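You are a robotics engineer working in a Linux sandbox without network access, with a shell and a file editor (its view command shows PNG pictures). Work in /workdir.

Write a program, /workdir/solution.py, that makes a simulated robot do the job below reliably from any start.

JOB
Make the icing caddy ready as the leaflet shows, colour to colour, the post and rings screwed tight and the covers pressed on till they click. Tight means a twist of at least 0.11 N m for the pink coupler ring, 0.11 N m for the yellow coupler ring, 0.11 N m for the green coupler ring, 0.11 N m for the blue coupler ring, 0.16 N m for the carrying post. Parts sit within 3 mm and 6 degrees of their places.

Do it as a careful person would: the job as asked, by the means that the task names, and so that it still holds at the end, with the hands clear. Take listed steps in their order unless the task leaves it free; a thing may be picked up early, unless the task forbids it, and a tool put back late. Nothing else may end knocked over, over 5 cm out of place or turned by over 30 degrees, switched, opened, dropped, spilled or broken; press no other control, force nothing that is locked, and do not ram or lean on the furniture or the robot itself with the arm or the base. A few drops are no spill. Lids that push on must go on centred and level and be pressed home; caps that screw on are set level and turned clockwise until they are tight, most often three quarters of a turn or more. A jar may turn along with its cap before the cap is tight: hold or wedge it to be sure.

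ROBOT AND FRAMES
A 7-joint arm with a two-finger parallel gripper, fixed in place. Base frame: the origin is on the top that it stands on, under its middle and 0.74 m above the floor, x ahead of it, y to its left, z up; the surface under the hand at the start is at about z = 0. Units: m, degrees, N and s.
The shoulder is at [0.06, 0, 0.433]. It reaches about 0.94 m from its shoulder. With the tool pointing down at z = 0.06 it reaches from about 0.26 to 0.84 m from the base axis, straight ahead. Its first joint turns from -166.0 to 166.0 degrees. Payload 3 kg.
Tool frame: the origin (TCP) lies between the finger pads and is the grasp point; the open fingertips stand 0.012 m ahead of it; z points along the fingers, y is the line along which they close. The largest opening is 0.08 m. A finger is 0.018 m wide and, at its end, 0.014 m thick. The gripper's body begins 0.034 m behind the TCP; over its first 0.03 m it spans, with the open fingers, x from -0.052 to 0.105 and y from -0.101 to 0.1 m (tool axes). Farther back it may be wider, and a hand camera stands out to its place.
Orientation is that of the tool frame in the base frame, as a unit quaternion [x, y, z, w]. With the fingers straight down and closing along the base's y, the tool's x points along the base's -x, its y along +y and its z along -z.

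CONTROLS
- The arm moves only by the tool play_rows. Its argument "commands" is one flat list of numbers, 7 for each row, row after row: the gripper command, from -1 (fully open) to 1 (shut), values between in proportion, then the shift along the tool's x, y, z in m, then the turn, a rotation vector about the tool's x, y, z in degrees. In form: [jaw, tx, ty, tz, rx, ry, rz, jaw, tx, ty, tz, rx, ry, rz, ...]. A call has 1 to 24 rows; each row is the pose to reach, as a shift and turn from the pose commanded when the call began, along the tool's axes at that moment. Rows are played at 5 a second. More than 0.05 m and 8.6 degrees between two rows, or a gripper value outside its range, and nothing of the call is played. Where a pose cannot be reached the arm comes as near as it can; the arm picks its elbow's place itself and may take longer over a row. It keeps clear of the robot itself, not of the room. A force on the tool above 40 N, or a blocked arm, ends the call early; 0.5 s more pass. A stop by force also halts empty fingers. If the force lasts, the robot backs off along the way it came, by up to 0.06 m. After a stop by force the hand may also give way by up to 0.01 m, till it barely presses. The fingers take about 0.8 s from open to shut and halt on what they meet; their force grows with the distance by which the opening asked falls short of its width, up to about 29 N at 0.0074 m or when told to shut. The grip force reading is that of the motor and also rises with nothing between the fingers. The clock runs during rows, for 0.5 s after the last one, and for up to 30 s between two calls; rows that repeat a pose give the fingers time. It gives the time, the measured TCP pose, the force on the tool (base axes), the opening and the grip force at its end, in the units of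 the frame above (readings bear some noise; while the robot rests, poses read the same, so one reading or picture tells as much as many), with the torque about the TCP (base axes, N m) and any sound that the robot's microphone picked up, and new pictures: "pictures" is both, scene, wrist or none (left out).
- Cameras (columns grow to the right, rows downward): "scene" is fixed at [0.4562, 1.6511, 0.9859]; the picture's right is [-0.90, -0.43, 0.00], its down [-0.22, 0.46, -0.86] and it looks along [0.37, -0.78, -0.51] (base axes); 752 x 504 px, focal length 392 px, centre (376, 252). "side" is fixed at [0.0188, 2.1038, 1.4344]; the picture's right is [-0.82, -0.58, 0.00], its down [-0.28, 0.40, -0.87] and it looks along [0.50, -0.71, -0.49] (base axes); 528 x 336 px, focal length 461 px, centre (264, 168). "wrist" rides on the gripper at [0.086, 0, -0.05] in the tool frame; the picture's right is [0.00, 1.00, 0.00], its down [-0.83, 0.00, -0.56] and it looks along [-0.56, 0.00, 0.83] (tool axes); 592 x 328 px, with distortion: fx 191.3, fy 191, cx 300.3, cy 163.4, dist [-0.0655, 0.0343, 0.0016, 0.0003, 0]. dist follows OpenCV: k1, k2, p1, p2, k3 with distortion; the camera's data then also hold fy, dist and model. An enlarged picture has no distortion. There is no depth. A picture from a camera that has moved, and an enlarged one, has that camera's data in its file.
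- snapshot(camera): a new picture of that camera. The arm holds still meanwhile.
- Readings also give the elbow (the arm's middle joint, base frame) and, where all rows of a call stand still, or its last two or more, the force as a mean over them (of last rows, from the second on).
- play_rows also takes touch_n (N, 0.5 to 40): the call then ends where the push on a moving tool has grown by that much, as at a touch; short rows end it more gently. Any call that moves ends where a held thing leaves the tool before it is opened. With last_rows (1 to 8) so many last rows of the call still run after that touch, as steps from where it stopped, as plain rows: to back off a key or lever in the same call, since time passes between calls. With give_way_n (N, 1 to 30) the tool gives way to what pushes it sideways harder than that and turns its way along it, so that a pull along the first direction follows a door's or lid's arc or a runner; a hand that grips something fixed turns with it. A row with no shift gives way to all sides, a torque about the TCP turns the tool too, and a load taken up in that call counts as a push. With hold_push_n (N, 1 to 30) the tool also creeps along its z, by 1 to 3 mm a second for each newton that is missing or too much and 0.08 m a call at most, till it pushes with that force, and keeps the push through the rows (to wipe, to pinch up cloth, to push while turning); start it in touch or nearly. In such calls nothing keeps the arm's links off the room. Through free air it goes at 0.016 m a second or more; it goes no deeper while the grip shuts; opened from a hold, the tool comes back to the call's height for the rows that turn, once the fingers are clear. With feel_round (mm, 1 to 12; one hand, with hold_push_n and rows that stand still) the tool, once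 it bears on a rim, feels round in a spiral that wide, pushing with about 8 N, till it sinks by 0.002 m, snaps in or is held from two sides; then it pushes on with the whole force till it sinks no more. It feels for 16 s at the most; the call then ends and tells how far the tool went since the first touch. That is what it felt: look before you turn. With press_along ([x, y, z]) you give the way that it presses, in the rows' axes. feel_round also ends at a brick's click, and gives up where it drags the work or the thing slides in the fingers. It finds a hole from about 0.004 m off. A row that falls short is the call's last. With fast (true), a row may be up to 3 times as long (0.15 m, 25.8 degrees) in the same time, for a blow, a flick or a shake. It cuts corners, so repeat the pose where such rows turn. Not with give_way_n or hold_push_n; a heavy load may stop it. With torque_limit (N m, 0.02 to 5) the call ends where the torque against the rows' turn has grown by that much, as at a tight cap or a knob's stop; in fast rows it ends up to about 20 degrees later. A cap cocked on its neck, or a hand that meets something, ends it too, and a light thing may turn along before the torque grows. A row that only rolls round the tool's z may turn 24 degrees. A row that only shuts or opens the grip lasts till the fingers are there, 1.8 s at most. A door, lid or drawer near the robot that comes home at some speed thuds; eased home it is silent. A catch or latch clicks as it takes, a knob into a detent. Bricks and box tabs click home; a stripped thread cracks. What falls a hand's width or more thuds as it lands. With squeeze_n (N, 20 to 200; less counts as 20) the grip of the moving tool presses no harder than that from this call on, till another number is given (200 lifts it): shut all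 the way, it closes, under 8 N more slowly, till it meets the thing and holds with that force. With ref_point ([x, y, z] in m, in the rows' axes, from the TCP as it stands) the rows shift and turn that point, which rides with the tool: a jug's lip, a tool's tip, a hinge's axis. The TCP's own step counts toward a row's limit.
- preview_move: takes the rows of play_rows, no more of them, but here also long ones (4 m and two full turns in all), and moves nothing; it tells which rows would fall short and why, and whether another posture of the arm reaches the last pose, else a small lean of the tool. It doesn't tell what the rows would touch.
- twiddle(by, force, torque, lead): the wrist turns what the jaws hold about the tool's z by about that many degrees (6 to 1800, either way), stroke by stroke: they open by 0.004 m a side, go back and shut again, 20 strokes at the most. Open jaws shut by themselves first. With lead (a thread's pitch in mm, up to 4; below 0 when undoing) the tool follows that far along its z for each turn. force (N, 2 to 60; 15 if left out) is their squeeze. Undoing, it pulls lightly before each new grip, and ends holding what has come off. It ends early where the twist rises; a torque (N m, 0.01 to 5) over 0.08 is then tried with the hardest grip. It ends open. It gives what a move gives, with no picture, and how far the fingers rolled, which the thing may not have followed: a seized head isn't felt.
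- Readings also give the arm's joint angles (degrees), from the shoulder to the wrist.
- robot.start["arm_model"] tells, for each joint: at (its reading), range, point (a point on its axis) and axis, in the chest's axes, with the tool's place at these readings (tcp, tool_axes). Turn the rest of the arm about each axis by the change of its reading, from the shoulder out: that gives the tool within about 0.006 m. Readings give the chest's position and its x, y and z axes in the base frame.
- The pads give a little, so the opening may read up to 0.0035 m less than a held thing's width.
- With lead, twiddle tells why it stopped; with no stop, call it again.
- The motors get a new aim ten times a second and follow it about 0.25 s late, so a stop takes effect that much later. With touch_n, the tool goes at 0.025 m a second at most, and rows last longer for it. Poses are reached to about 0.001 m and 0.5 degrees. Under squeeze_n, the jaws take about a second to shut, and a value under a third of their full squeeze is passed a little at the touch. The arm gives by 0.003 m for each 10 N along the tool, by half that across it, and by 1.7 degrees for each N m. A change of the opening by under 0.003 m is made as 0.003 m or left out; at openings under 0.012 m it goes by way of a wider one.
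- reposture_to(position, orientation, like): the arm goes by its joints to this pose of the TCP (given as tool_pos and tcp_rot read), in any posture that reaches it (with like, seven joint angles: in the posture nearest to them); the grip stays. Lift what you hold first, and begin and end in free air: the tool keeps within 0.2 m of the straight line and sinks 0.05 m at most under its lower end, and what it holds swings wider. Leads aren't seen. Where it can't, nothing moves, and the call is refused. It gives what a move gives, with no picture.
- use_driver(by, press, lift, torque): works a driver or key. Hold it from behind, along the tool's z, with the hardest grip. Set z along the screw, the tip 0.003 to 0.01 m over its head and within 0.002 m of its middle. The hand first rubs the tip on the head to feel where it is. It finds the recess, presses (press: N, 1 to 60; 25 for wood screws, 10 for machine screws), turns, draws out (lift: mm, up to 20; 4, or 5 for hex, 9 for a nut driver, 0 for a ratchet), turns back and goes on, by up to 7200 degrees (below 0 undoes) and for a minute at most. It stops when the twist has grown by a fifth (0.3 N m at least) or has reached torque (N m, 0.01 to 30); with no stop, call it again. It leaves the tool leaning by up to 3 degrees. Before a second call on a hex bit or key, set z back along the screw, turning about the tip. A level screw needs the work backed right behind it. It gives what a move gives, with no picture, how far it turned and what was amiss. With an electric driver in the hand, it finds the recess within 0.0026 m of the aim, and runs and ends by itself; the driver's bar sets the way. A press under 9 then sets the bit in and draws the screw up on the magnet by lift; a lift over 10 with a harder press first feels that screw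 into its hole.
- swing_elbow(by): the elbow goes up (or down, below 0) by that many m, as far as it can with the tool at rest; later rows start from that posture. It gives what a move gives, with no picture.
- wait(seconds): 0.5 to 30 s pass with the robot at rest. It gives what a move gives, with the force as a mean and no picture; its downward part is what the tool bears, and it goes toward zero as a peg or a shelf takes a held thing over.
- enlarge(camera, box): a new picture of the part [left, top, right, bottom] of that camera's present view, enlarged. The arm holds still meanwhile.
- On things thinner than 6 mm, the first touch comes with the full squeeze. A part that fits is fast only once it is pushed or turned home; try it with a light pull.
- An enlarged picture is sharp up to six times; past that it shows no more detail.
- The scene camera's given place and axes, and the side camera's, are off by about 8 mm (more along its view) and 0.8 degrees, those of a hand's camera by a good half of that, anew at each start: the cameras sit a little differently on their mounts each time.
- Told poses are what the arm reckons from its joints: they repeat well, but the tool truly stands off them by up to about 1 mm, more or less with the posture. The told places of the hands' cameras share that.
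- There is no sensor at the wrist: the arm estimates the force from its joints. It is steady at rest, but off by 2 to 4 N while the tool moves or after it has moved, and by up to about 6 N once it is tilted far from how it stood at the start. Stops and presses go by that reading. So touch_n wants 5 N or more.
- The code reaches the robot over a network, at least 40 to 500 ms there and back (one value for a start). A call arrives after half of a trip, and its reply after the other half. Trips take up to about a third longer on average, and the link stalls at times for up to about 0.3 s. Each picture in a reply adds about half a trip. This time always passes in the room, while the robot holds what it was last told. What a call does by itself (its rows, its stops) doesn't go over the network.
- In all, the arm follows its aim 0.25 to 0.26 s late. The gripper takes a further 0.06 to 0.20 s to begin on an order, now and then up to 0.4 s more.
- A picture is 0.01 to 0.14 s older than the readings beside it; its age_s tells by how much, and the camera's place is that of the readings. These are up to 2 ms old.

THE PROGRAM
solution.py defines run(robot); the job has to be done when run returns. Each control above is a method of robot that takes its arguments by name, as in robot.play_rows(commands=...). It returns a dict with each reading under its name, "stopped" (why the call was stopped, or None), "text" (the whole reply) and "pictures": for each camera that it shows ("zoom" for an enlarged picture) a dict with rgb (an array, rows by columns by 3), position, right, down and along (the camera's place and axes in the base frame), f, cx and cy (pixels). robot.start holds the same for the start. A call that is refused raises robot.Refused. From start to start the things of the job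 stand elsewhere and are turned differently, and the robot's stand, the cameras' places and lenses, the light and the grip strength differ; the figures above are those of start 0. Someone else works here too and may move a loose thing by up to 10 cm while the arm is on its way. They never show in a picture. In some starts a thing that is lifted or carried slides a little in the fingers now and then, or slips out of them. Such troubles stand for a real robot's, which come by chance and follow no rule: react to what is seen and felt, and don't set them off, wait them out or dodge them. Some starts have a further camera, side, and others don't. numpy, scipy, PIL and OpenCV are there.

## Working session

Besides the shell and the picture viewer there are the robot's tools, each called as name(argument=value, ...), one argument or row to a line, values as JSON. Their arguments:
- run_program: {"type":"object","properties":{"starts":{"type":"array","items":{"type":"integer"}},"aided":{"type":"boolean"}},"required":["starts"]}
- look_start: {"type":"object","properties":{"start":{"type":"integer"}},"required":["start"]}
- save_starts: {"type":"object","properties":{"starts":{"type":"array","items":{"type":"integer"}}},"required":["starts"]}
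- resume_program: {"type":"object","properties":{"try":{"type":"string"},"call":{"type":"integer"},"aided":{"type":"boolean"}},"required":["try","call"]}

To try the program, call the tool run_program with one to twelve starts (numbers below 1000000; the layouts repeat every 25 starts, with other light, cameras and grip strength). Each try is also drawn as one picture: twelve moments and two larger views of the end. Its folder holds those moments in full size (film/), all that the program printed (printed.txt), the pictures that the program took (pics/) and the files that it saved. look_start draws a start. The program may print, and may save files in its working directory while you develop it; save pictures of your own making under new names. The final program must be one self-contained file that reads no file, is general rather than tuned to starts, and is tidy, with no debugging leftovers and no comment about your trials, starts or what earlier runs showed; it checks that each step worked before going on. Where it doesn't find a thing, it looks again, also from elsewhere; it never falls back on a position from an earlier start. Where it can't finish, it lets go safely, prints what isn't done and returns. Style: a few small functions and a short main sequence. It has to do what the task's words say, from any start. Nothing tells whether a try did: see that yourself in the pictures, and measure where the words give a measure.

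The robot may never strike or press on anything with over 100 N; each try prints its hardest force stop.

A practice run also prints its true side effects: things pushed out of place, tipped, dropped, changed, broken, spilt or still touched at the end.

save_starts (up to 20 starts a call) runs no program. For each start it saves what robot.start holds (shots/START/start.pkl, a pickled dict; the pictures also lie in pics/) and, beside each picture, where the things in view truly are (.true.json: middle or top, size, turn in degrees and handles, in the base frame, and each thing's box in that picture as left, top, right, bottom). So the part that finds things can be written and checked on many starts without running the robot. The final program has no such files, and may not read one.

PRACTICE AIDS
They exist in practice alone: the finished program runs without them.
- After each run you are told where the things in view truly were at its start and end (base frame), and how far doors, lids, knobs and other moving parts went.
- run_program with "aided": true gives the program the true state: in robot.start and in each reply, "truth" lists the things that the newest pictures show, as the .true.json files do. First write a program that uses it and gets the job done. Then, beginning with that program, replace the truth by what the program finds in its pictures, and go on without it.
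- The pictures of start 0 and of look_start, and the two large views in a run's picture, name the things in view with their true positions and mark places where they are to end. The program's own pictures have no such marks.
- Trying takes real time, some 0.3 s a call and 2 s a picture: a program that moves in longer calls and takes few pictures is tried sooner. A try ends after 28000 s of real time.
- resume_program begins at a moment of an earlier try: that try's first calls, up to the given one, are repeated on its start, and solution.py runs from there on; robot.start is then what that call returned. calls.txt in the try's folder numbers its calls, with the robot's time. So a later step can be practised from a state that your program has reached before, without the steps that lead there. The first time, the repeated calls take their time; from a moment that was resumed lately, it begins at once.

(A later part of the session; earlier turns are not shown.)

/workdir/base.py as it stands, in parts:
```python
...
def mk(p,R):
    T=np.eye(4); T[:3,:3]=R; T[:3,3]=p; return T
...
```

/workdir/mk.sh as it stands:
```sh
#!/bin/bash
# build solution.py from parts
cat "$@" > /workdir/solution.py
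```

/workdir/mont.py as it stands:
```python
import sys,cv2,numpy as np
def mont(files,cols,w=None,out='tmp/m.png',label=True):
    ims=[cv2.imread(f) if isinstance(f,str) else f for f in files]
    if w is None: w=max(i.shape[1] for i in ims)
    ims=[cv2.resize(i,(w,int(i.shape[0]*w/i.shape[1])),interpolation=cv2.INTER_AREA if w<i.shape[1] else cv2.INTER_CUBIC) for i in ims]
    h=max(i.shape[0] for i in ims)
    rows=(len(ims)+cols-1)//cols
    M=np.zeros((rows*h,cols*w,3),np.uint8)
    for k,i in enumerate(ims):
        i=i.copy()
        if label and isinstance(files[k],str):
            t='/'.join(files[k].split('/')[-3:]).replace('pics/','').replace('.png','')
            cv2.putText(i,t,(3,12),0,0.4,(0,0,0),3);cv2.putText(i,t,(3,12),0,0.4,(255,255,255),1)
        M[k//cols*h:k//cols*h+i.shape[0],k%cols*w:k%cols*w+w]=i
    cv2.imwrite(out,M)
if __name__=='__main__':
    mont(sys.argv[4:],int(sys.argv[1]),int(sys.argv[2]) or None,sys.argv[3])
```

run_program(
  starts=[0],
  aided=true,
)

```text
start 0: the program crashed; ended at 90 s after 68 calls; force stops 0; side effects: none; picture: runs/005_start0/film.png
truly, at the start (base frame, m): pink icing bottle middle [0.823, 0.088, 0.065], turned -41.0 degrees; star piping tip middle [0.568, 0.435, 0.032], turned 21.0 degrees; yellow icing bottle middle [0.621, 0.047, 0.065], turned 122.0 degrees; star piping tip middle [0.6, 0.378, 0.032], turned -112.0 degrees; green icing bottle middle [0.728, 0.049, 0.065], turned -98.0 degrees; star piping tip middle [0.859, 0.221, 0.008], turned -45.0 degrees; blue icing bottle middle [0.55, 0.098, 0.065], turned -13.0 degrees; star piping tip middle [0.542, 0.474, 0.032], turned -160.0 degrees; pink coupler ring middle [0.439, 0.204, 0.023], turned 44.0 degrees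; pink tip cover middle [0.471, 0.529, 0.028], turned -119.0 degrees; yellow coupler ring middle [0.24, 0.551, 0.023], turned -15.0 degrees; yellow tip cover middle [0.328, 0.337, 0.028], turned -72.0 degrees; green coupler ring middle [0.392, 0.646, 0.023], turned 88.0 degrees; green tip cover middle [0.392, 0.26, 0.028], turned -100.0 degrees; blue coupler ring middle [0.147, 0.44, 0.017], turned -48.0 degrees; blue tip cover middle [0.255, 0.428, 0.028], turned -89.0 degrees
truly, at the end (base frame, m): pink icing bottle middle [0.823, 0.088, 0.065], turned -41.0 degrees; star piping tip middle [0.568, 0.435, 0.032], turned 21.0 degrees; yellow icing bottle middle [0.621, 0.047, 0.065], turned 122.0 degrees; star piping tip middle [0.6, 0.378, 0.032], turned -112.0 degrees; green icing bottle middle [0.728, 0.049, 0.065], turned -98.0 degrees; star piping tip middle [0.859, 0.221, 0.008], turned -45.0 degrees; blue icing bottle middle [0.55, 0.098, 0.065], turned -13.0 degrees; star piping tip middle [0.542, 0.474, 0.032], turned -160.0 degrees; pink coupler ring middle [0.439, 0.204, 0.023], turned 44.0 degrees; pink tip cover middle [0.471, 0.529, 0.028], turned -119.0 degrees; yellow coupler ring middle [0.24, 0.551, 0.023], turned -15.0 degrees; yellow tip cover middle [0.328, 0.337, 0.028], turned -72.0 degrees; green coupler ring middle [0.392, 0.646, 0.023], turned 88.0 degrees; green tip cover middle [0.392, 0.26, 0.028], turned -100.0 degrees; blue coupler ring middle [0.147, 0.44, 0.017], turned -48.0 degrees; blue tip cover middle [0.255, 0.428, 0.028], turned -89.0 degrees
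clock: 3.8 | tool_pos: [0.3298, 0.72, 0.5998] | tcp_rot: [0.064, 0.979, 0.192, 0.012] | ft_force: [0.4, 2.6, -0.1] | ft_torque: [-0.25, 0.02, -0.07] | width: 0.0799 | finger_force: 0.0 | joint angles: [64.7, 30.2, 5.5, 58.2, 2.5, 70.2, 76.1] | joints allow a turn about the tool's z of: [40.0, -300.0]
0 hand_y []
clock: 7.4 | tool_pos: [0.3305, 0.7201, 0.6003] | tcp_rot: [-0.645, 0.739, 0.128, 0.145] | ft_force: [1.7, 1.6, 1.8] | ft_torque: [-0.27, 0.14, -0.17] | width: 0.0799 | finger_force: 0.1 | joint angles: [57.0, 31.1, 17.9, 58.0, -5.0, 70.2, -10.7] | joints allow a turn about the tool's z of: [130.0, -210.0]
1 hand_x []
2 fingers_open []
clock: 10.8 | tool_pos: [0.33, 0.7202, 0.6] | tcp_rot: [-0.644, 0.74, 0.127, 0.148] | ft_force: [2.0, 0.9, 0.6] | mean force: [2.07, 0.92, 0.65] | ft_torque: [-0.13, 0.16, -0.06] | width: 0.02 | finger_force: 0.0 | joint angles: [57.1, 30.7, 17.8, 58.7, -5.2, 69.7, -10.5] | joints allow a turn about the tool's z of: [130.0, -210.0]
3 fingers_20 []
clock: 13.3 | tool_pos: [0.33, 0.7202, 0.5999] | tcp_rot: [-0.644, 0.74, 0.127, 0.148] | ft_force: [2.0, 1.0, 0.6] | mean force: [2.1, 0.95, 0.67] | ft_torque: [-0.13, 0.16, -0.05] | width: 0.0 | finger_force: 22.1 | joint angles: [57.1, 30.7, 17.8, 58.7, -5.2, 69.6, -10.5] | joints allow a turn about the tool's z of: [130.0, -210.0]
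4 fingers_0 []
5 caddy []
6 caddy []
7 caddy []
8 caddy []
9 caddy []
10 stud []
11 stud []
12 bottle []
13 post []
14 post []
15 postend []
16 tip []
17 cover []
18 ring []
19 ring []
20 ringedge []
Traceback (most recent call last):
  File "solution.py", line 95, in run
    view('all',[0.3,0.25,0.1],45,-50,0.45,1.0)
    ~~~~^^^^^^^^^^^^^^^^^^^^^^^^^^^^^^^^^^^^^^
  File "solution.py", line 59, in view
    keep(tag,zoom(robot,k))
             ~~~~^^^^^^^^^
  File "solution.py", line 45, in zoom
    return robot.enlarge(camera='wrist',box=[c[0]-w,c[1]-h,c[0]+w,c[1]+h])
           ~~~~~~~~~~~~~^^^^^^^^^^^^^^^^^^^^^^^^^^^^^^^^^^^^^^^^^^^^^^^^^^
Refused: 596.0 is not a number from 0 to 592
```

```bash
cd /workdir; d=$(ls -d runs/* | tail -1); cut -c1-330 $d/printed.txt; ls $d $d/pics | grep -v json | tr '\n' ' '
```

```text
clock: 3.8 | tool_pos: [0.3298, 0.72, 0.5998] | tcp_rot: [0.064, 0.979, 0.192, 0.012] | ft_force: [0.4, 2.6, -0.1] | ft_torque: [-0.25, 0.02, -0.07] | width: 0.0799 | finger_force: 0.0 | joint angles: [64.7, 30.2, 5.5, 58.2, 2.5, 70.2, 76.1] | joints allow a turn about the tool's z of: [40.0, -300.0]
0 hand_y []
clock: 7.4 | tool_pos: [0.3305, 0.7201, 0.6003] | tcp_rot: [-0.645, 0.739, 0.128, 0.145] | ft_force: [1.7, 1.6, 1.8] | ft_torque: [-0.27, 0.14, -0.17] | width: 0.0799 | finger_force: 0.1 | joint angles: [57.0, 31.1, 17.9, 58.0, -5.0, 70.2, -10.7] | joints allow a turn about the tool's z of: [130.0, -210.0]
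1 hand_x []
2 fingers_open []
clock: 10.8 | tool_pos: [0.33, 0.7202, 0.6] | tcp_rot: [-0.644, 0.74, 0.127, 0.148] | ft_force: [2.0, 0.9, 0.6] | mean force: [2.07, 0.92, 0.65] | ft_torque: [-0.13, 0.16, -0.06] | width: 0.02 | finger_force: 0.0 | joint angles: [57.1, 30.7, 17.8, 58.7, -5.2, 69.7, -10.5] | joints allow a turn about the tool's z of: [130.0, -210
3 fingers_20 []
clock: 13.3 | tool_pos: [0.33, 0.7202, 0.5999] | tcp_rot: [-0.644, 0.74, 0.127, 0.148] | ft_force: [2.0, 1.0, 0.6] | mean force: [2.1, 0.95, 0.67] | ft_torque: [-0.13, 0.16, -0.05] | width: 0.0 | finger_force: 22.1 | joint angles: [57.1, 30.7, 17.8, 58.7, -5.2, 69.6, -10.5] | joints allow a turn about the tool's z of: [130.0, -2
4 fingers_0 []
5 caddy []
6 caddy []
7 caddy []
8 caddy []
9 caddy []
10 stud []
11 stud []
12 bottle []
13 post []
14 post []
15 postend []
16 tip []
17 cover []
18 ring []
19 ring []
20 ringedge []
Traceback (most recent call last):
  File "solution.py", line 95, in run
    view('all',[0.3,0.25,0.1],45,-50,0.45,1.0)
    ~~~~^^^^^^^^^^^^^^^^^^^^^^^^^^^^^^^^^^^^^^
  File "solution.py", line 59, in view
    keep(tag,zoom(robot,k))
             ~~~~^^^^^^^^^
  File "solution.py", line 45, in zoom
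    return robot.enlarge(camera='wrist',box=[c[0]-w,c[1]-h,c[0]+w,c[1]+h])
           ~~~~~~~~~~~~~^^^^^^^^^^^^^^^^^^^^^^^^^^^^^^^^^^^^^^^^^^^^^^^^^^
Refused: 596.0 is not a number from 0 to 592
runs/005_start0: calls.txt film film.png pics printed.txt solution.py  runs/005_start0/pics: 000_scene.png 000_side.png 000_wrist.png 003_zoom.png 006_zoom.png 007_zoom.png 010_zoom.png 014_zoom.png 020_zoom.png 023_zoom.png 027_zoom.png 031_zoom.png 034_zoom.png 038_zoom.png 042_zoom.png 047_zoom.png 051_zoom.png 054_zoom.png 058_zoom.png 063_zoom.png 066_zoom.png 070_zoom.png 074_zoom.png 077_zoom.png 
```

```bash
cd /workdir; d=runs/005_start0/pics; python3 mont.py 2 752 tmp/m.png $d/{003,006,007,010}_zoom.png; python3 mont.py 3 592 tmp/m2.png $d/{014,038,042,047,051,054,058,063,066,070,074,077}_zoom.png
```

```text
(no output)
```

View /workdir/tmp/m.png

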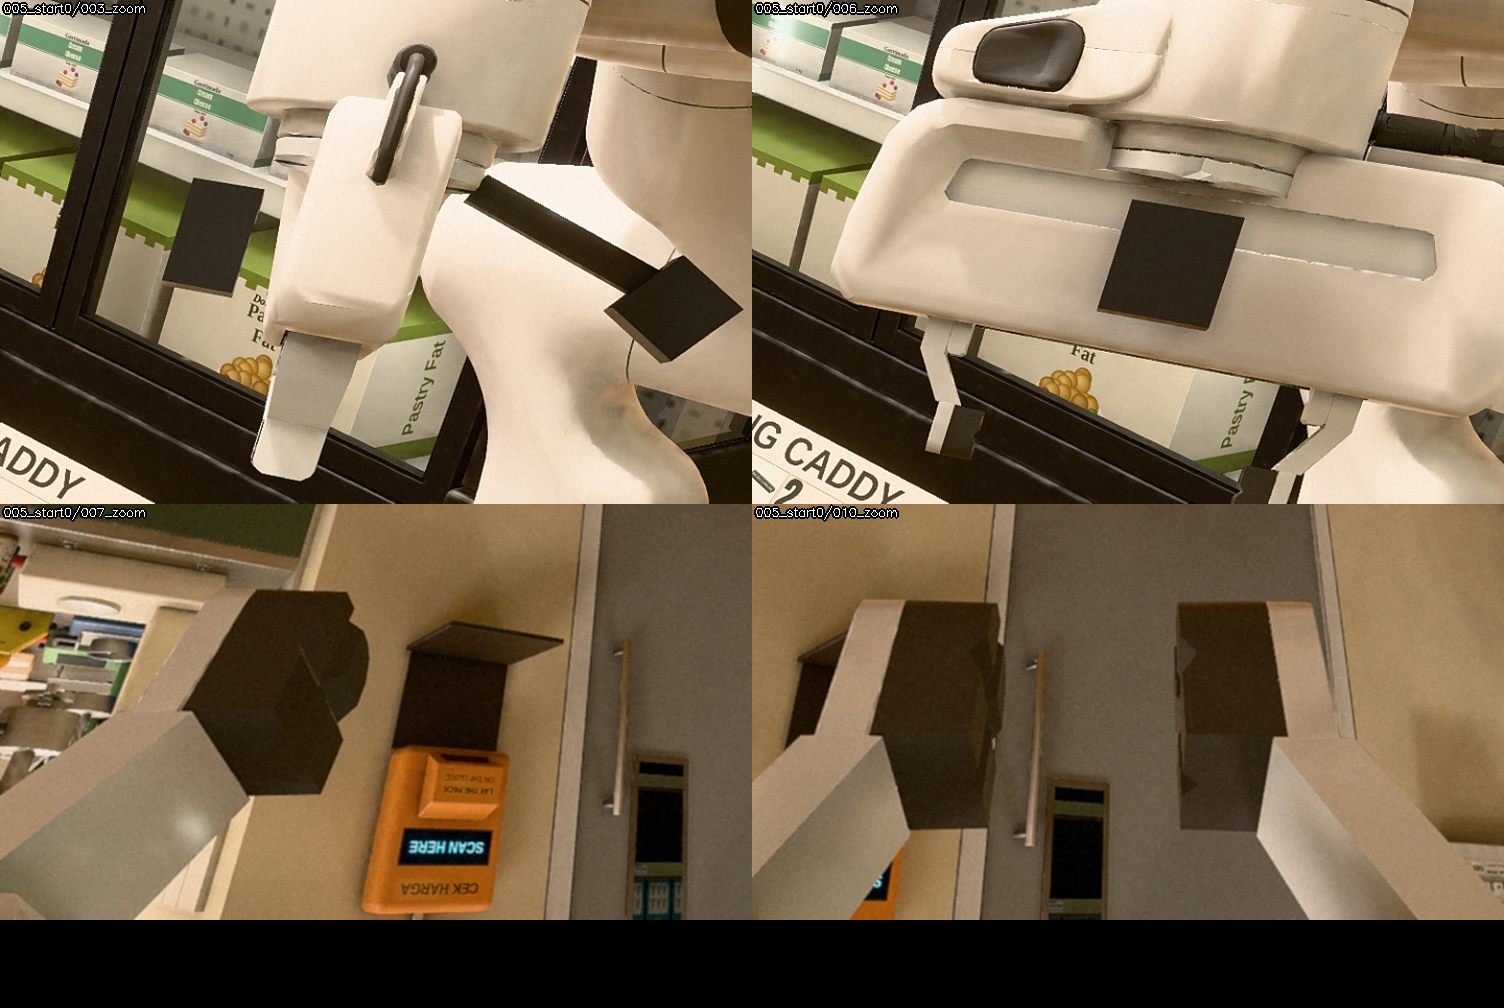

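View /workdir/tmp/m2.png

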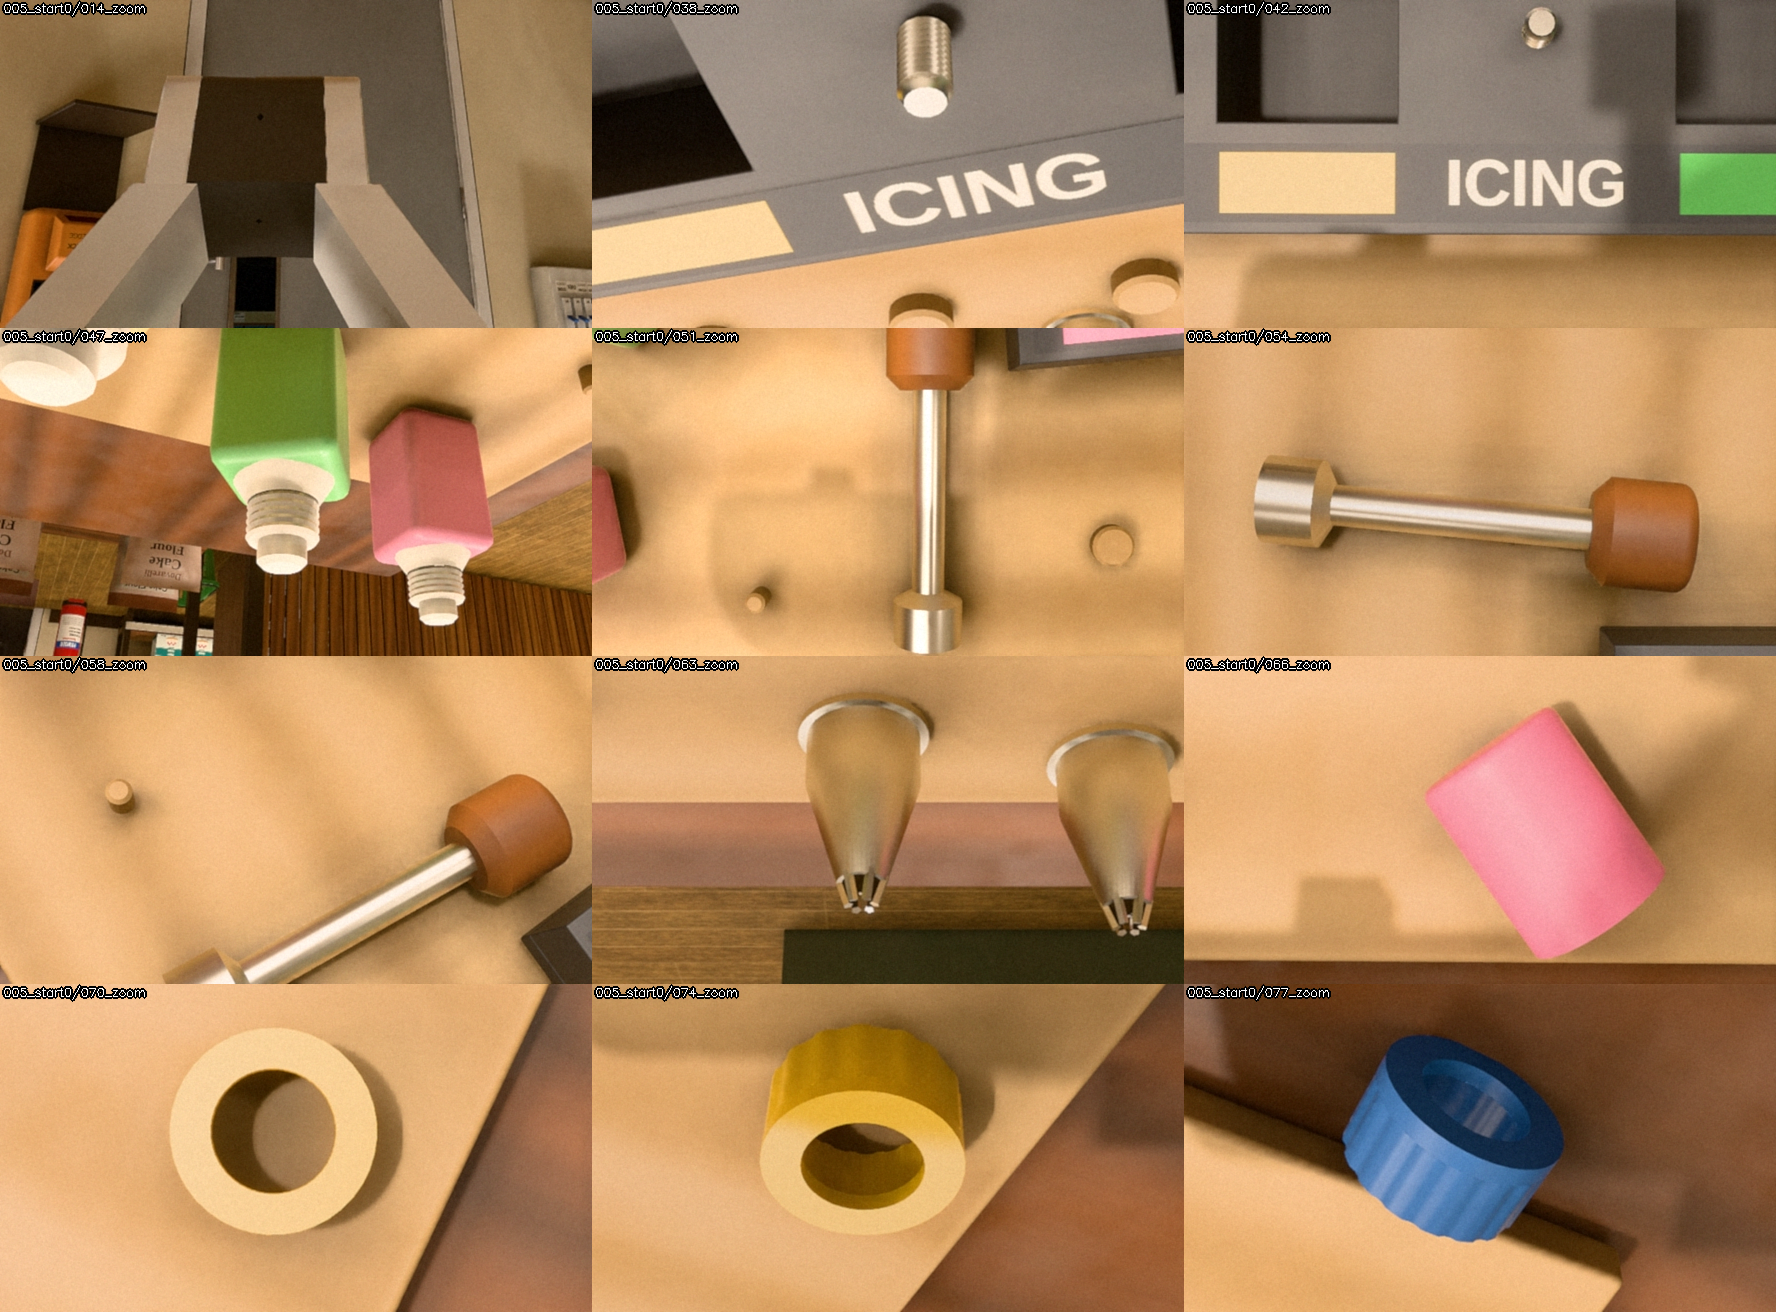

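```bash
cd /workdir; cat > util.py <<'EOF'
import json,cv2,numpy as np
from scipy.spatial.transform import Rotation as Rot
def load(f):
    f=f.replace('.png','').replace('.json','')
    p=json.load(open(f+'.json')); p={k:(np.array(v,float) if isinstance(v,list) else v) for k,v in p.items()}
    p['rgb']=cv2.imread(f+'.png')[:,:,::-1].copy(); return p
def ray(p,uv):
    uv=np.atleast_2d(np.array(uv,float)); x=(uv[:,0]-p['cx'])/p['f']; y=(uv[:,1]-p['cy'])/p['f']
    return p['along']+x[:,None]*p['right']+y[:,None]*p['down']
def onplane(p,uv,n,d):
    r=ray(p,uv); n=np.array(n,float); t=(d-p['position']@n)/(r@n); return p['position']+r*t[:,None]
EOF
python3 - <<'EOF'
from util import *
np.set_printoptions(precision=4,suppress=True)
p=load('runs/005_start0/pics/003_zoom')
R=Rot.from_quat([0.064, 0.979, 0.192, 0.012]).as_matrix(); t=np.array([0.3298, 0.72, 0.5998])
def tool(uv,y):
    P=onplane(p,uv,R[:,1],R[:,1]@t+y); return (P-t)@R
tip=tool([(252,462),(262,474),(300,481),(314,470)],0.054); print('tip',tip)
off=tip.mean(0); off[2]=tip[1:3,2].mean()-0.012; off[1]=0; print(off)
for n,uv,y in [('fing',[(268,418),(328,430),(283,335),(360,347)],0.058),('box',[(194,179),(264,189),(232,290),(162,280)],0.017),('cam',[(680,255),(743,308),(668,362),(605,310)],0.017),('rod',[(465,200),(487,175),(628,293),(660,268)],0.005),
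  ('body_end',[(272,305),(290,322),(380,342),(400,325),(462,120),(338,100)],0.095),('body_mid',[(265,325),(282,210),(290,180)],0.0),('link7',[(248,100),(545,145),(275,160),(487,180)],0)]:
    print(n,(tool(uv,y)-off)[:,[0,2]].round(4).tolist())
p=load('runs/005_start0/pics/006_zoom')
R=Rot.from_quat([-0.645, 0.739, 0.128, 0.145]).as_matrix(); t=np.array([0.3305, 0.7201, 0.6003])
def tool(uv,x):
    P=onplane(p,np.array(uv)-[752,0],R[:,0],R[:,0]@t+x); return (P-t)@R
tip=tool([(972,459),(1243,466)],-0.009); print(tip)
off=np.array([0,tip[0,1]+0.04*(1 if tip[0,1]<tip[1,1] else -1),tip[0,2]-0.012])
for n,uv,x in [('finger',[(972,459),(983,410),(926,450),(937,402),(920,345),(930,318),(975,325),(965,355),(955,403),(1243,466),(1290,472),(1335,425),(1340,397),(1305,392)],-0.009),('box',[(1133,200),(1245,217),(1208,329),(1098,309)],-0.052),
  ('body',[(850,300),(833,268),(880,135),(935,100),(1475,416),(1504,400)],-0.01),('pilot',[(935,60),(950,20),(960,90),(1170,20)],-0.05)]:
    print(n,(tool(uv,x)-off)[:,[1,2]].round(4).tolist())
EOF
d=runs/005_start0/pics; python3 mont.py 2 888 tmp/m.png $d/{020,023,027,031}_zoom.png
```

```text
tip [[0.0037 0.054  0.0082]
 [0.0076 0.054  0.0114]
 [0.0189 0.054  0.011 ]
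 [0.0217 0.054  0.0065]]
[ 0.013   0.     -0.0008]
fing [[-0.0089, -0.0062], [0.0088, -0.0064], [-0.0122, -0.0337], [0.01, -0.0347]]
box [[-0.0532, -0.0817], [-0.0314, -0.0824], [-0.0313, -0.0468], [-0.0533, -0.0457]]
cam [[0.0886, -0.084], [0.1092, -0.0711], [0.0953, -0.0502], [0.0743, -0.0628]]
rod [[0.0272, -0.0909], [0.0309, -0.1002], [0.0798, -0.0702], [0.0859, -0.0798]]
body_end [[-0.018, -0.0411], [-0.0117, -0.0369], [0.0137, -0.0361], [0.0174, -0.0424], [0.0157, -0.1064], [-0.0182, -0.1067]]
body_mid [[-0.0183, -0.0379], [-0.0243, -0.0777], [-0.0248, -0.0882]]
link7 [[-0.045, -0.1128], [0.0443, -0.1133], [-0.0312, -0.0941], [0.0317, -0.099]]
[[-0.009  -0.0265  0.0111]
 [-0.009   0.0531 -0.0063]]
finger [[-0.04, 0.012], [-0.0414, -0.0057], [-0.0551, 0.0124], [-0.0563, -0.0051], [-0.0672, -0.0236], [-0.0667, -0.0336], [-0.0521, -0.0342], [-0.0523, -0.0233], [-0.0507, -0.006], [0.0396, -0.0053], [0.0531, -0.0066], [0.0609, -0.0248], [0.0596, -0.0342], [0.0497, -0.0335]]
box [[-0.0167, -0.0823], [0.0154, -0.0829], [0.0156, -0.0459], [-0.0166, -0.0456]]
body [[-0.0937, -0.0343], [-0.1024, -0.0444], [-0.1003, -0.0935], [-0.0863, -0.1086], [0.0968, -0.0365], [0.1027, -0.0433]]
pilot [[-0.087, -0.1173], [-0.0862, -0.1311], [-0.0768, -0.1088], [-0.0227, -0.141]]
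```

View /workdir/tmp/m.png

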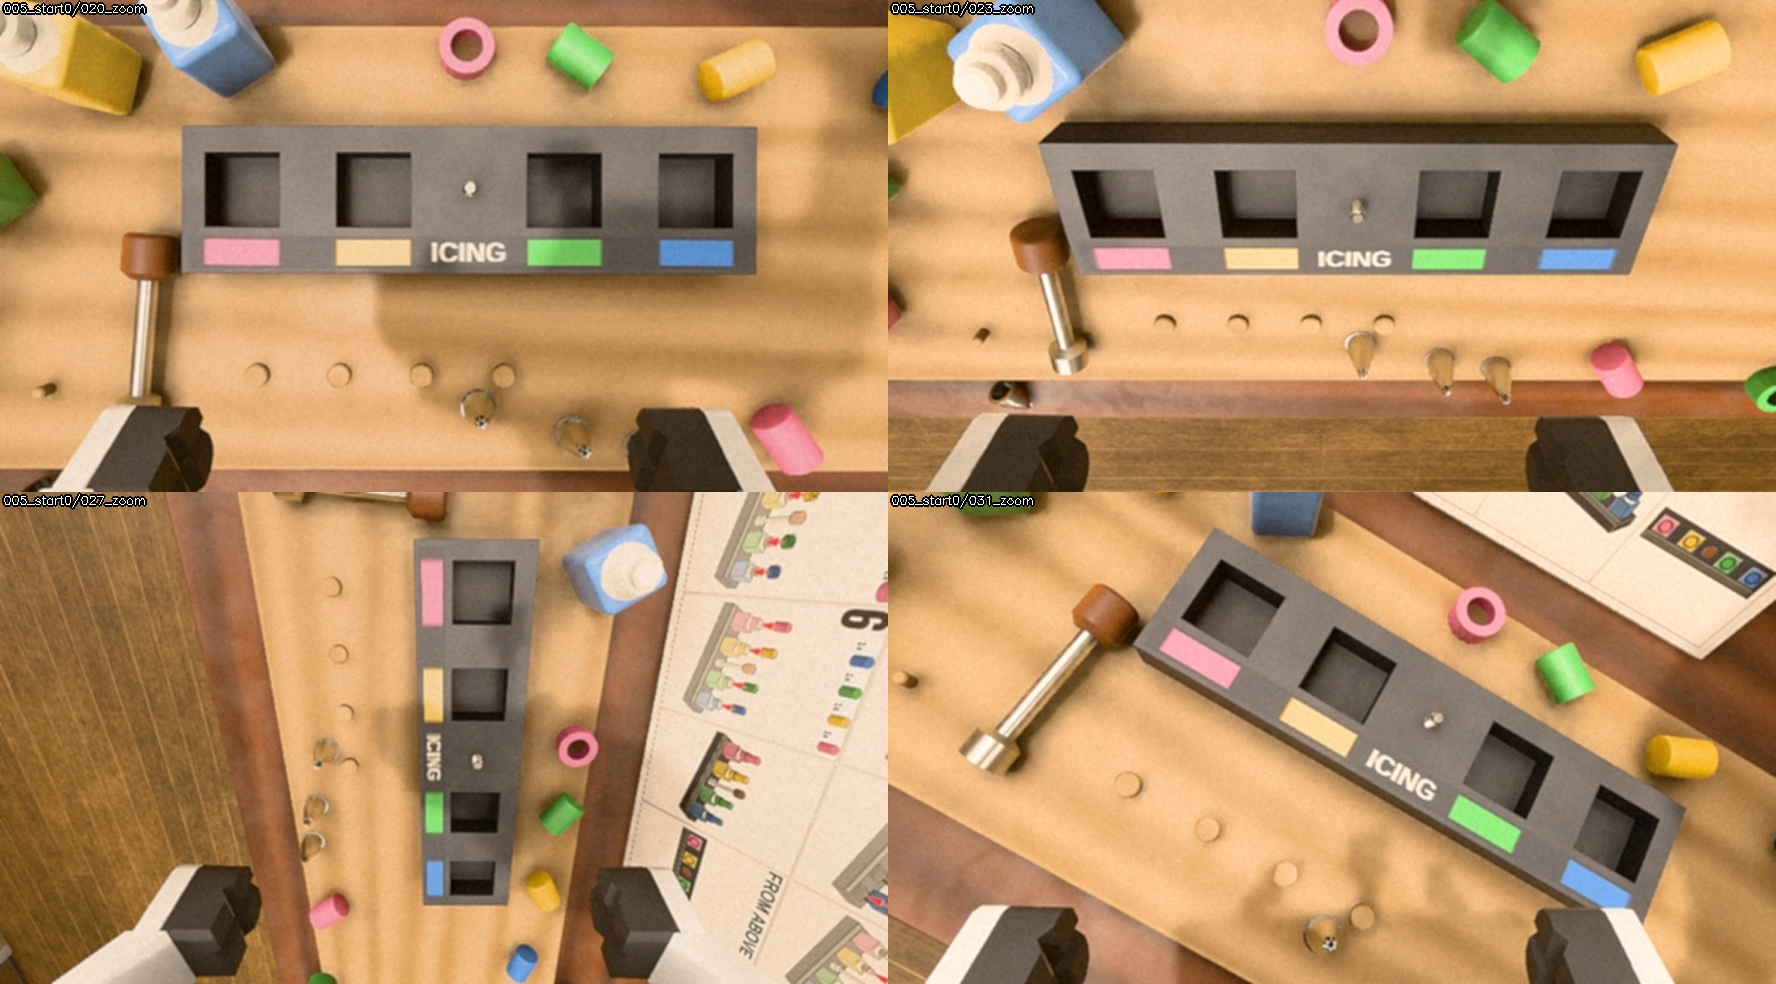

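```bash
cd /workdir
python3 - <<'EOF'
import pickle,numpy as np
from scipy.spatial.transform import Rotation as Rot
np.set_printoptions(precision=4,suppress=True)
for s in range(13):
    d=pickle.load(open(f'shots/{s}/start.pkl','rb')); p=d['pictures']['wrist']
    R=np.array(d['arm_model']['tool_axes']).T
    R=Rot.from_quat(d['tcp_rot']).as_matrix()
    print(s,R.T@(p['position']-d['tool_pos']),R.T@p['along'],p['f'],p['cx'],p['cy'],p['dist'],d['chest position'],d['arm_model']['point'][0],d['joint angles'])
EOF
cat > meas.py <<'EOF'
from util import *
from scipy.optimize import least_squares
from scipy.ndimage import map_coordinates
np.set_printoptions(precision=4,suppress=True,linewidth=160)
def cam(p,dx):
    R=np.stack([p['right'],p['down'],p['along']],1); R=Rot.from_matrix(R).as_matrix()
    return p['position']+R@dx[:3], R@Rot.from_rotvec(dx[3:6]).as_matrix()
def pj(p,dx,P):
    c,R=cam(p,dx); q=(P-c)@R; return np.stack([p['cx']+p['f']*q[:,0]/q[:,2],p['cy']+p['f']*q[:,1]/q[:,2]],1)
def measure(img,u,n,w):
    s=np.arange(-w-1,w+1.01,0.5); t=np.stack([-n[:,1],n[:,0]],1)
    prof=0
    for k in (-2,-1,0,1,2):
        q=u[:,None]+n[:,None]*s[None,:,None]+t[:,None]*k
        prof=prof+cv2.remap(img,(q[...,0]-0.5).astype('f4'),(q[...,1]-0.5).astype('f4'),cv2.INTER_CUBIC,borderMode=cv2.BORDER_REPLICATE)/5
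    g=np.linalg.norm(prof[:,4:]-prof[:,:-4],axis=2); s=s[2:-2]
    i=np.argmax(g*np.exp(-0.5*(s/w)**2),1); ok=(i>0)&(i<len(s)-1); i=np.clip(i,1,len(s)-2); r=np.arange(len(u))
    a,b,c=g[r,i-1],g[r,i],g[r,i+1]
    d=s[i]+0.5*np.clip(0.5*(a-c)/np.minimum(a-2*b+c,-1e-6),-1,1)
    H,W=img.shape[:2]; ok&=(u[:,0]>w)&(u[:,0]<W-w)&(u[:,1]>w)&(u[:,1]<H-w)&(b>8)
    return d,ok
def rect(x0,x1,y0,y1,z,n=8):
    t=(np.arange(n)+1)/(n+1); P=[];T=[]
    for a,b in [((x0,y0),(x1,y0)),((x1,y0),(x1,y1)),((x1,y1),(x0,y1)),((x0,y1),(x0,y0))]:
        a=np.array([*a,z]);b=np.array([*b,z]); P.append(a+(b-a)*t[:,None]); T.append(np.tile((b-a)/np.linalg.norm(b-a),(n,1)))
    return np.concatenate(P),np.concatenate(T)
def fit(pics,model,x,free,wins,draw=None,scale=None):
    x=np.array(x,float)
    for w in wins:
        obs=[]
        for p in pics:
            P,T=model(x,p); u=pj(p,x[:6],P); t=pj(p,x[:6],P+T*1e-4)-u; t/=np.linalg.norm(t,axis=1)[:,None]; n=np.stack([t[:,1],-t[:,0]],1)
            d,ok=measure(p['rgb'].astype('f4'),u,n,w); obs.append((p,u+n*d[:,None],n,ok))
        def res(y):
            z=x.copy(); z[free]=y
            return np.concatenate([((pj(p,z[:6],model(z,p)[0])-u)*n).sum(1)[ok] for p,u,n,ok in obs])
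        r=least_squares(res,x[free],loss='cauchy',f_scale=max(0.3,w/8),x_scale=1e-3); x[free]=r.x
    print('n',len(r.fun),'median res',np.median(np.abs(r.fun)))
    if draw:
        ims=[]
        for p in pics:
            im=cv2.resize(p['rgb'][:,:,::-1].copy(),None,fx=2,fy=2,interpolation=cv2.INTER_CUBIC)
            for u in pj(p,x[:6],model(x,p)[0]): cv2.circle(im,tuple(np.round(u*2-.5).astype(int).tolist()),1,(0,0,255),-1)
            ims.append(im)
        from mont import mont; mont(ims,2,900,draw)
    return x
if __name__=='__main__':
    pics=[load(f'runs/005_start0/pics/{k}_zoom') for k in ('020','023','027','031','034','042','038')]
    print(onplane(pics[0],np.array([(470,190),(183,126),(757,127),(182,273),(757,274),(205,152),(280,227),(337,152),(204,239),(279,265)])/1.5,[0,0,1],0.04))
    def model(x,p):
        cx,cy,cz,yaw,L,y0,y1,p1,p2,hw,l0,l1,lw=x[6:19]
        E=[rect(-L,L,y0,y1,0,20)]
        for c in (-p2,-p1,p1,p2): E+=[rect(c-hw,c+hw,-hw,hw,0),rect(c-lw,c+lw,l0,l1,x[19])]
        P=np.concatenate([e[0] for e in E]);T=np.concatenate([e[1] for e in E])
        R=Rot.from_euler('z',yaw).as_matrix()
        return P@R.T+[cx,cy,cz],T@R.T
    c=onplane(pics[0],np.array([(469,190)])/1.5,[0,0,1],0.04)[0]
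    x=[0]*6+[c[0],c[1],0.04,np.radians(135),0.175,-0.051,0.039,0.058,0.139,0.023,-0.046,-0.030,0.0225,0]
    x=fit(pics[:1],model,x,[6,7,8,9],[6,4,3])
    x=fit(pics[:4],model,x,list(range(10)),[10,8,6,4,3])
    x=fit(pics,model,x,list(range(20)),[6,4,3,2,2],draw='tmp/m.png'); print(x[:6],x[6:10],np.degrees(x[9]),x[10:])
    np.save('tmp/cal0.npy',x)
EOF
python3 meas.py
```

```text
0 [ 0.0854  0.0001 -0.0493] [-0.5631  0.0002  0.8264] 191.3 300.3 163.4 [-0.0655  0.0343  0.0016  0.0003  0.    ] [0.0, 0.0, 0.4329] [0.06, 0.0, 0.0] [62.5, 11.2, 1.0, 131.4, -0.3, 37.3, 63.8]
1 [ 0.0856  0.0004 -0.0498] [-0.5636 -0.0002  0.826 ] 191.3 300.3 163.4 [-0.0655  0.0343  0.0016  0.0003  0.    ] [-0.0001, 0.0, 0.433] [0.06, 0.0, 0.0] [33.4, 7.0, 0.3, 135.2, -0.1, 37.8, 33.8]
2 [ 0.0855  0.0005 -0.05  ] [-0.5608 -0.0001  0.828 ] 191.3 300.3 163.4 [-0.0655  0.0343  0.0016  0.0003  0.    ] [0.0, -0.0001, 0.4328] [0.06, 0.0, 0.0] [9.8, -4.2, 2.1, 133.1, 0.4, 51.1, 11.9]
3 [ 0.0857  0.0005 -0.0495] [-0.561  -0.0014  0.8278] 191.3 300.3 163.4 [-0.0655  0.0343  0.0016  0.0003  0.    ] [0.0001, 0.0001, 0.433] [0.06, 0.0, 0.0] [72.5, -12.2, 13.1, 143.5, 3.6, 48.5, 82.9]
4 [ 0.0855 -0.0001 -0.0495] [-0.562  -0.0004  0.8271] 191.3 300.3 163.4 [-0.0655  0.0343  0.0016  0.0003  0.    ] [0.0001, -0.0002, 0.433] [0.06, 0.0, 0.0] [80.2, 0.1, 0.5, 129.3, 0.0, 50.7, 80.6]
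5 [ 0.0854  0.0003 -0.0494] [-0.5632  0.0011  0.8263] 191.3 300.3 163.4 [-0.0655  0.0343  0.0016  0.0003  0.    ] [-0.0001, 0.0001, 0.433] [0.06, 0.0, 0.0] [17.6, -10.4, 3.3, 140.8, 0.8, 49.5, 20.3]
6 [ 0.0854  0.0004 -0.05  ] [-0.5619 -0.001   0.8272] 191.3 300.3 163.4 [-0.0655  0.0343  0.0016  0.0003  0.    ] [-0.0, -0.0, 0.4329] [0.06, 0.0, 0.0] [72.4, 0.6, 0.2, 142.2, 0.0, 37.3, 72.6]
7 [ 0.0857  0.0007 -0.0495] [-0.5614 -0.0014  0.8276] 191.3 300.3 163.4 [-0.0655  0.0343  0.0016  0.0003  0.    ] [-0.0, 0.0, 0.4331] [0.06, 0.0, 0.0] [32.6, 8.7, 0.1, 135.7, -0.1, 35.7, 32.7]
8 [ 0.0857  0.0004 -0.0499] [-0.5616 -0.0009  0.8274] 191.3 300.3 163.4 [-0.0655  0.0343  0.0016  0.0003  0.    ] [0.0002, -0.0001, 0.4329] [0.06, 0.0, 0.0] [17.0, -18.3, 1.4, 154.7, 0.6, 43.6, 17.8]
9 [ 0.0855  0.0006 -0.0497] [-0.563   0.0002  0.8265] 191.3 300.3 163.4 [-0.0655  0.0343  0.0016  0.0003  0.    ] [-0.0, 0.0001, 0.4329] [0.06, 0.0, 0.0] [49.9, -6.8, 1.8, 149.7, 0.3, 37.1, 51.4]
10 [ 0.0856  0.0004 -0.0498] [-0.5627 -0.0002  0.8268] 191.3 300.3 163.4 [-0.0655  0.0343  0.0016  0.0003  0.    ] [-0.0001, -0.0001, 0.4332] [0.06, 0.0, 0.0] [74.4, 2.4, 0.2, 128.4, 0.0, 49.2, 74.7]
11 [ 0.0855  0.0004 -0.0495] [-0.5631 -0.0005  0.8264] 191.3 300.3 163.4 [-0.0655  0.0343  0.0016  0.0003  0.    ] [0.0001, -0.0, 0.4331] [0.06, 0.0, 0.0] [69.1, -1.8, 1.7, 133.4, 0.0, 48.3, 70.8]
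12 [ 0.0857  0.0005 -0.0496] [-0.5634  0.0001  0.8262] 191.3 300.3 163.4 [-0.0655  0.0343  0.0016  0.0003  0.    ] [0.0, -0.0002, 0.4331] [0.06, 0.0, 0.0] [69.0, 8.2, 2.1, 131.4, -0.5, 40.4, 71.4]
[[0.5053 0.268  0.04  ]
 [0.6034 0.1134 0.04  ]
 [0.3512 0.3669 0.04  ]
 [0.6689 0.1774 0.04  ]
 [0.4158 0.432  0.04  ]
 [0.6052 0.1345 0.04  ]
 [0.6054 0.2005 0.04  ]
 [0.5471 0.1927 0.04  ]
 [0.6441 0.1722 0.04  ]
 [0.6226 0.2167 0.04  ]]
n 336 median res 0.26234875299566396
n 1336 median res 0.26758818433380605
n 1767 median res 0.14671353016424107
[ 0.0043  0.0023  0.002   0.0023 -0.0016 -0.0027] [0.5053 0.2717 0.047  2.3552] 134.94380550926658 [ 0.1744 -0.0506  0.039   0.0578  0.1375  0.0227 -0.0454 -0.03    0.0224  0.0009]
```

```bash
cd /workdir; cat > meas2.py <<'EOF'
from meas import *
x0=np.load('tmp/cal0.npy'); dx=x0[:6]
def unroll(name,P0,ax,h0,h1,r,out,s=10000):
    # picture resampled onto the plane through the axis that faces the camera, with a mm grid
    p=load(f'runs/005_start0/pics/{name}_zoom'); c,R=cam(p,dx); ax=np.array(ax,float); ax/=np.linalg.norm(ax); P0=np.array(P0)
    side=np.cross(ax,c-P0); side/=np.linalg.norm(side)
    hh,rr=np.meshgrid(np.arange(h0,h1,1/s),np.arange(-r,r,1/s))
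    u=pj(p,dx,(P0+hh[...,None]*ax+rr[...,None]*side).reshape(-1,3)).reshape(*hh.shape,2).astype('f4')-0.5
    im=cv2.remap(p['rgb'][:,:,::-1].copy(),u[...,0],u[...,1],cv2.INTER_CUBIC)
    for h in np.arange(np.ceil(h0*200)*5,h1*1000,5):
        X=int(round((h/1000-h0)*s)); cv2.line(im,(X,0),(X,8),(255,0,0),1); cv2.line(im,(X,int(r*s)-3),(X,int(r*s)+3),(255,0,0),1); cv2.putText(im,'%d'%h,(X-6,20),0,0.35,(255,0,0),1)
    for q in np.arange(-np.floor(r*200)*5,r*1000,5):
        Y=int(round((q/1000+r)*s)); cv2.line(im,(0,Y),(8,Y),(255,0,0),1); cv2.putText(im,'%d'%q,(10,Y+4),0,0.35,(255,0,0),1)
    v=c-P0; print(name,'view elevation wrt axis',np.degrees(np.arcsin(v@ax/np.linalg.norm(v))),np.linalg.norm(v))
    return im
def op(name,uv,z):
    p=load(f'runs/005_start0/pics/{name}_zoom'); c,R=cam(p,dx); q=dict(p,position=c,right=R[:,0],down=R[:,1],along=R[:,2]); return onplane(q,uv,[0,0,1],z)
if __name__=='__main__':
    a=op('054',[(1258-1184,500-328),(1697-1184,538-328)],0.028); print('post',a,np.linalg.norm(a[1]-a[0]))
    a[0,2]=0.027;a[1,2]=0.030
    print('ring',op('070',[(273,1131-984),(170,1131-984),(377,1131-984),(211,1131-984),(336,1131-984)],0.032))
    ims=[unroll('054',a[0],a[1]-a[0],-0.01,0.135,0.02,0),
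      np.hstack([unroll('047',[0.728,0.049,0.014],[0,0,1],0.05,0.115,0.02,0),unroll('063',[0.568,0.435,0.014],[0,0,1],-0.015,0.04,0.02,0),unroll('038',x0[6:9],[0,0,1],-0.005,0.02,0.02,0)])]
    w=min(i.shape[1] for i in ims); cv2.imwrite('tmp/m.png',np.vstack([i[:,:w] for i in ims]))
EOF
python3 meas2.py
```

```text
post [[0.7642 0.2282 0.028 ]
 [0.6656 0.1454 0.028 ]] 0.12872876538106373
ring [[0.24   0.5509 0.032 ]
 [0.2561 0.545  0.032 ]
 [0.2237 0.5569 0.032 ]
 [0.2497 0.5474 0.032 ]
 [0.2301 0.5545 0.032 ]]
054 view elevation wrt axis 16.235861771447965 0.25873842988428075
047 view elevation wrt axis 41.8361233390333 0.23762788827828812
063 view elevation wrt axis 35.06912052910749 0.20623669433288025
038 view elevation wrt axis 47.55927086165411 0.16879402692226905
```

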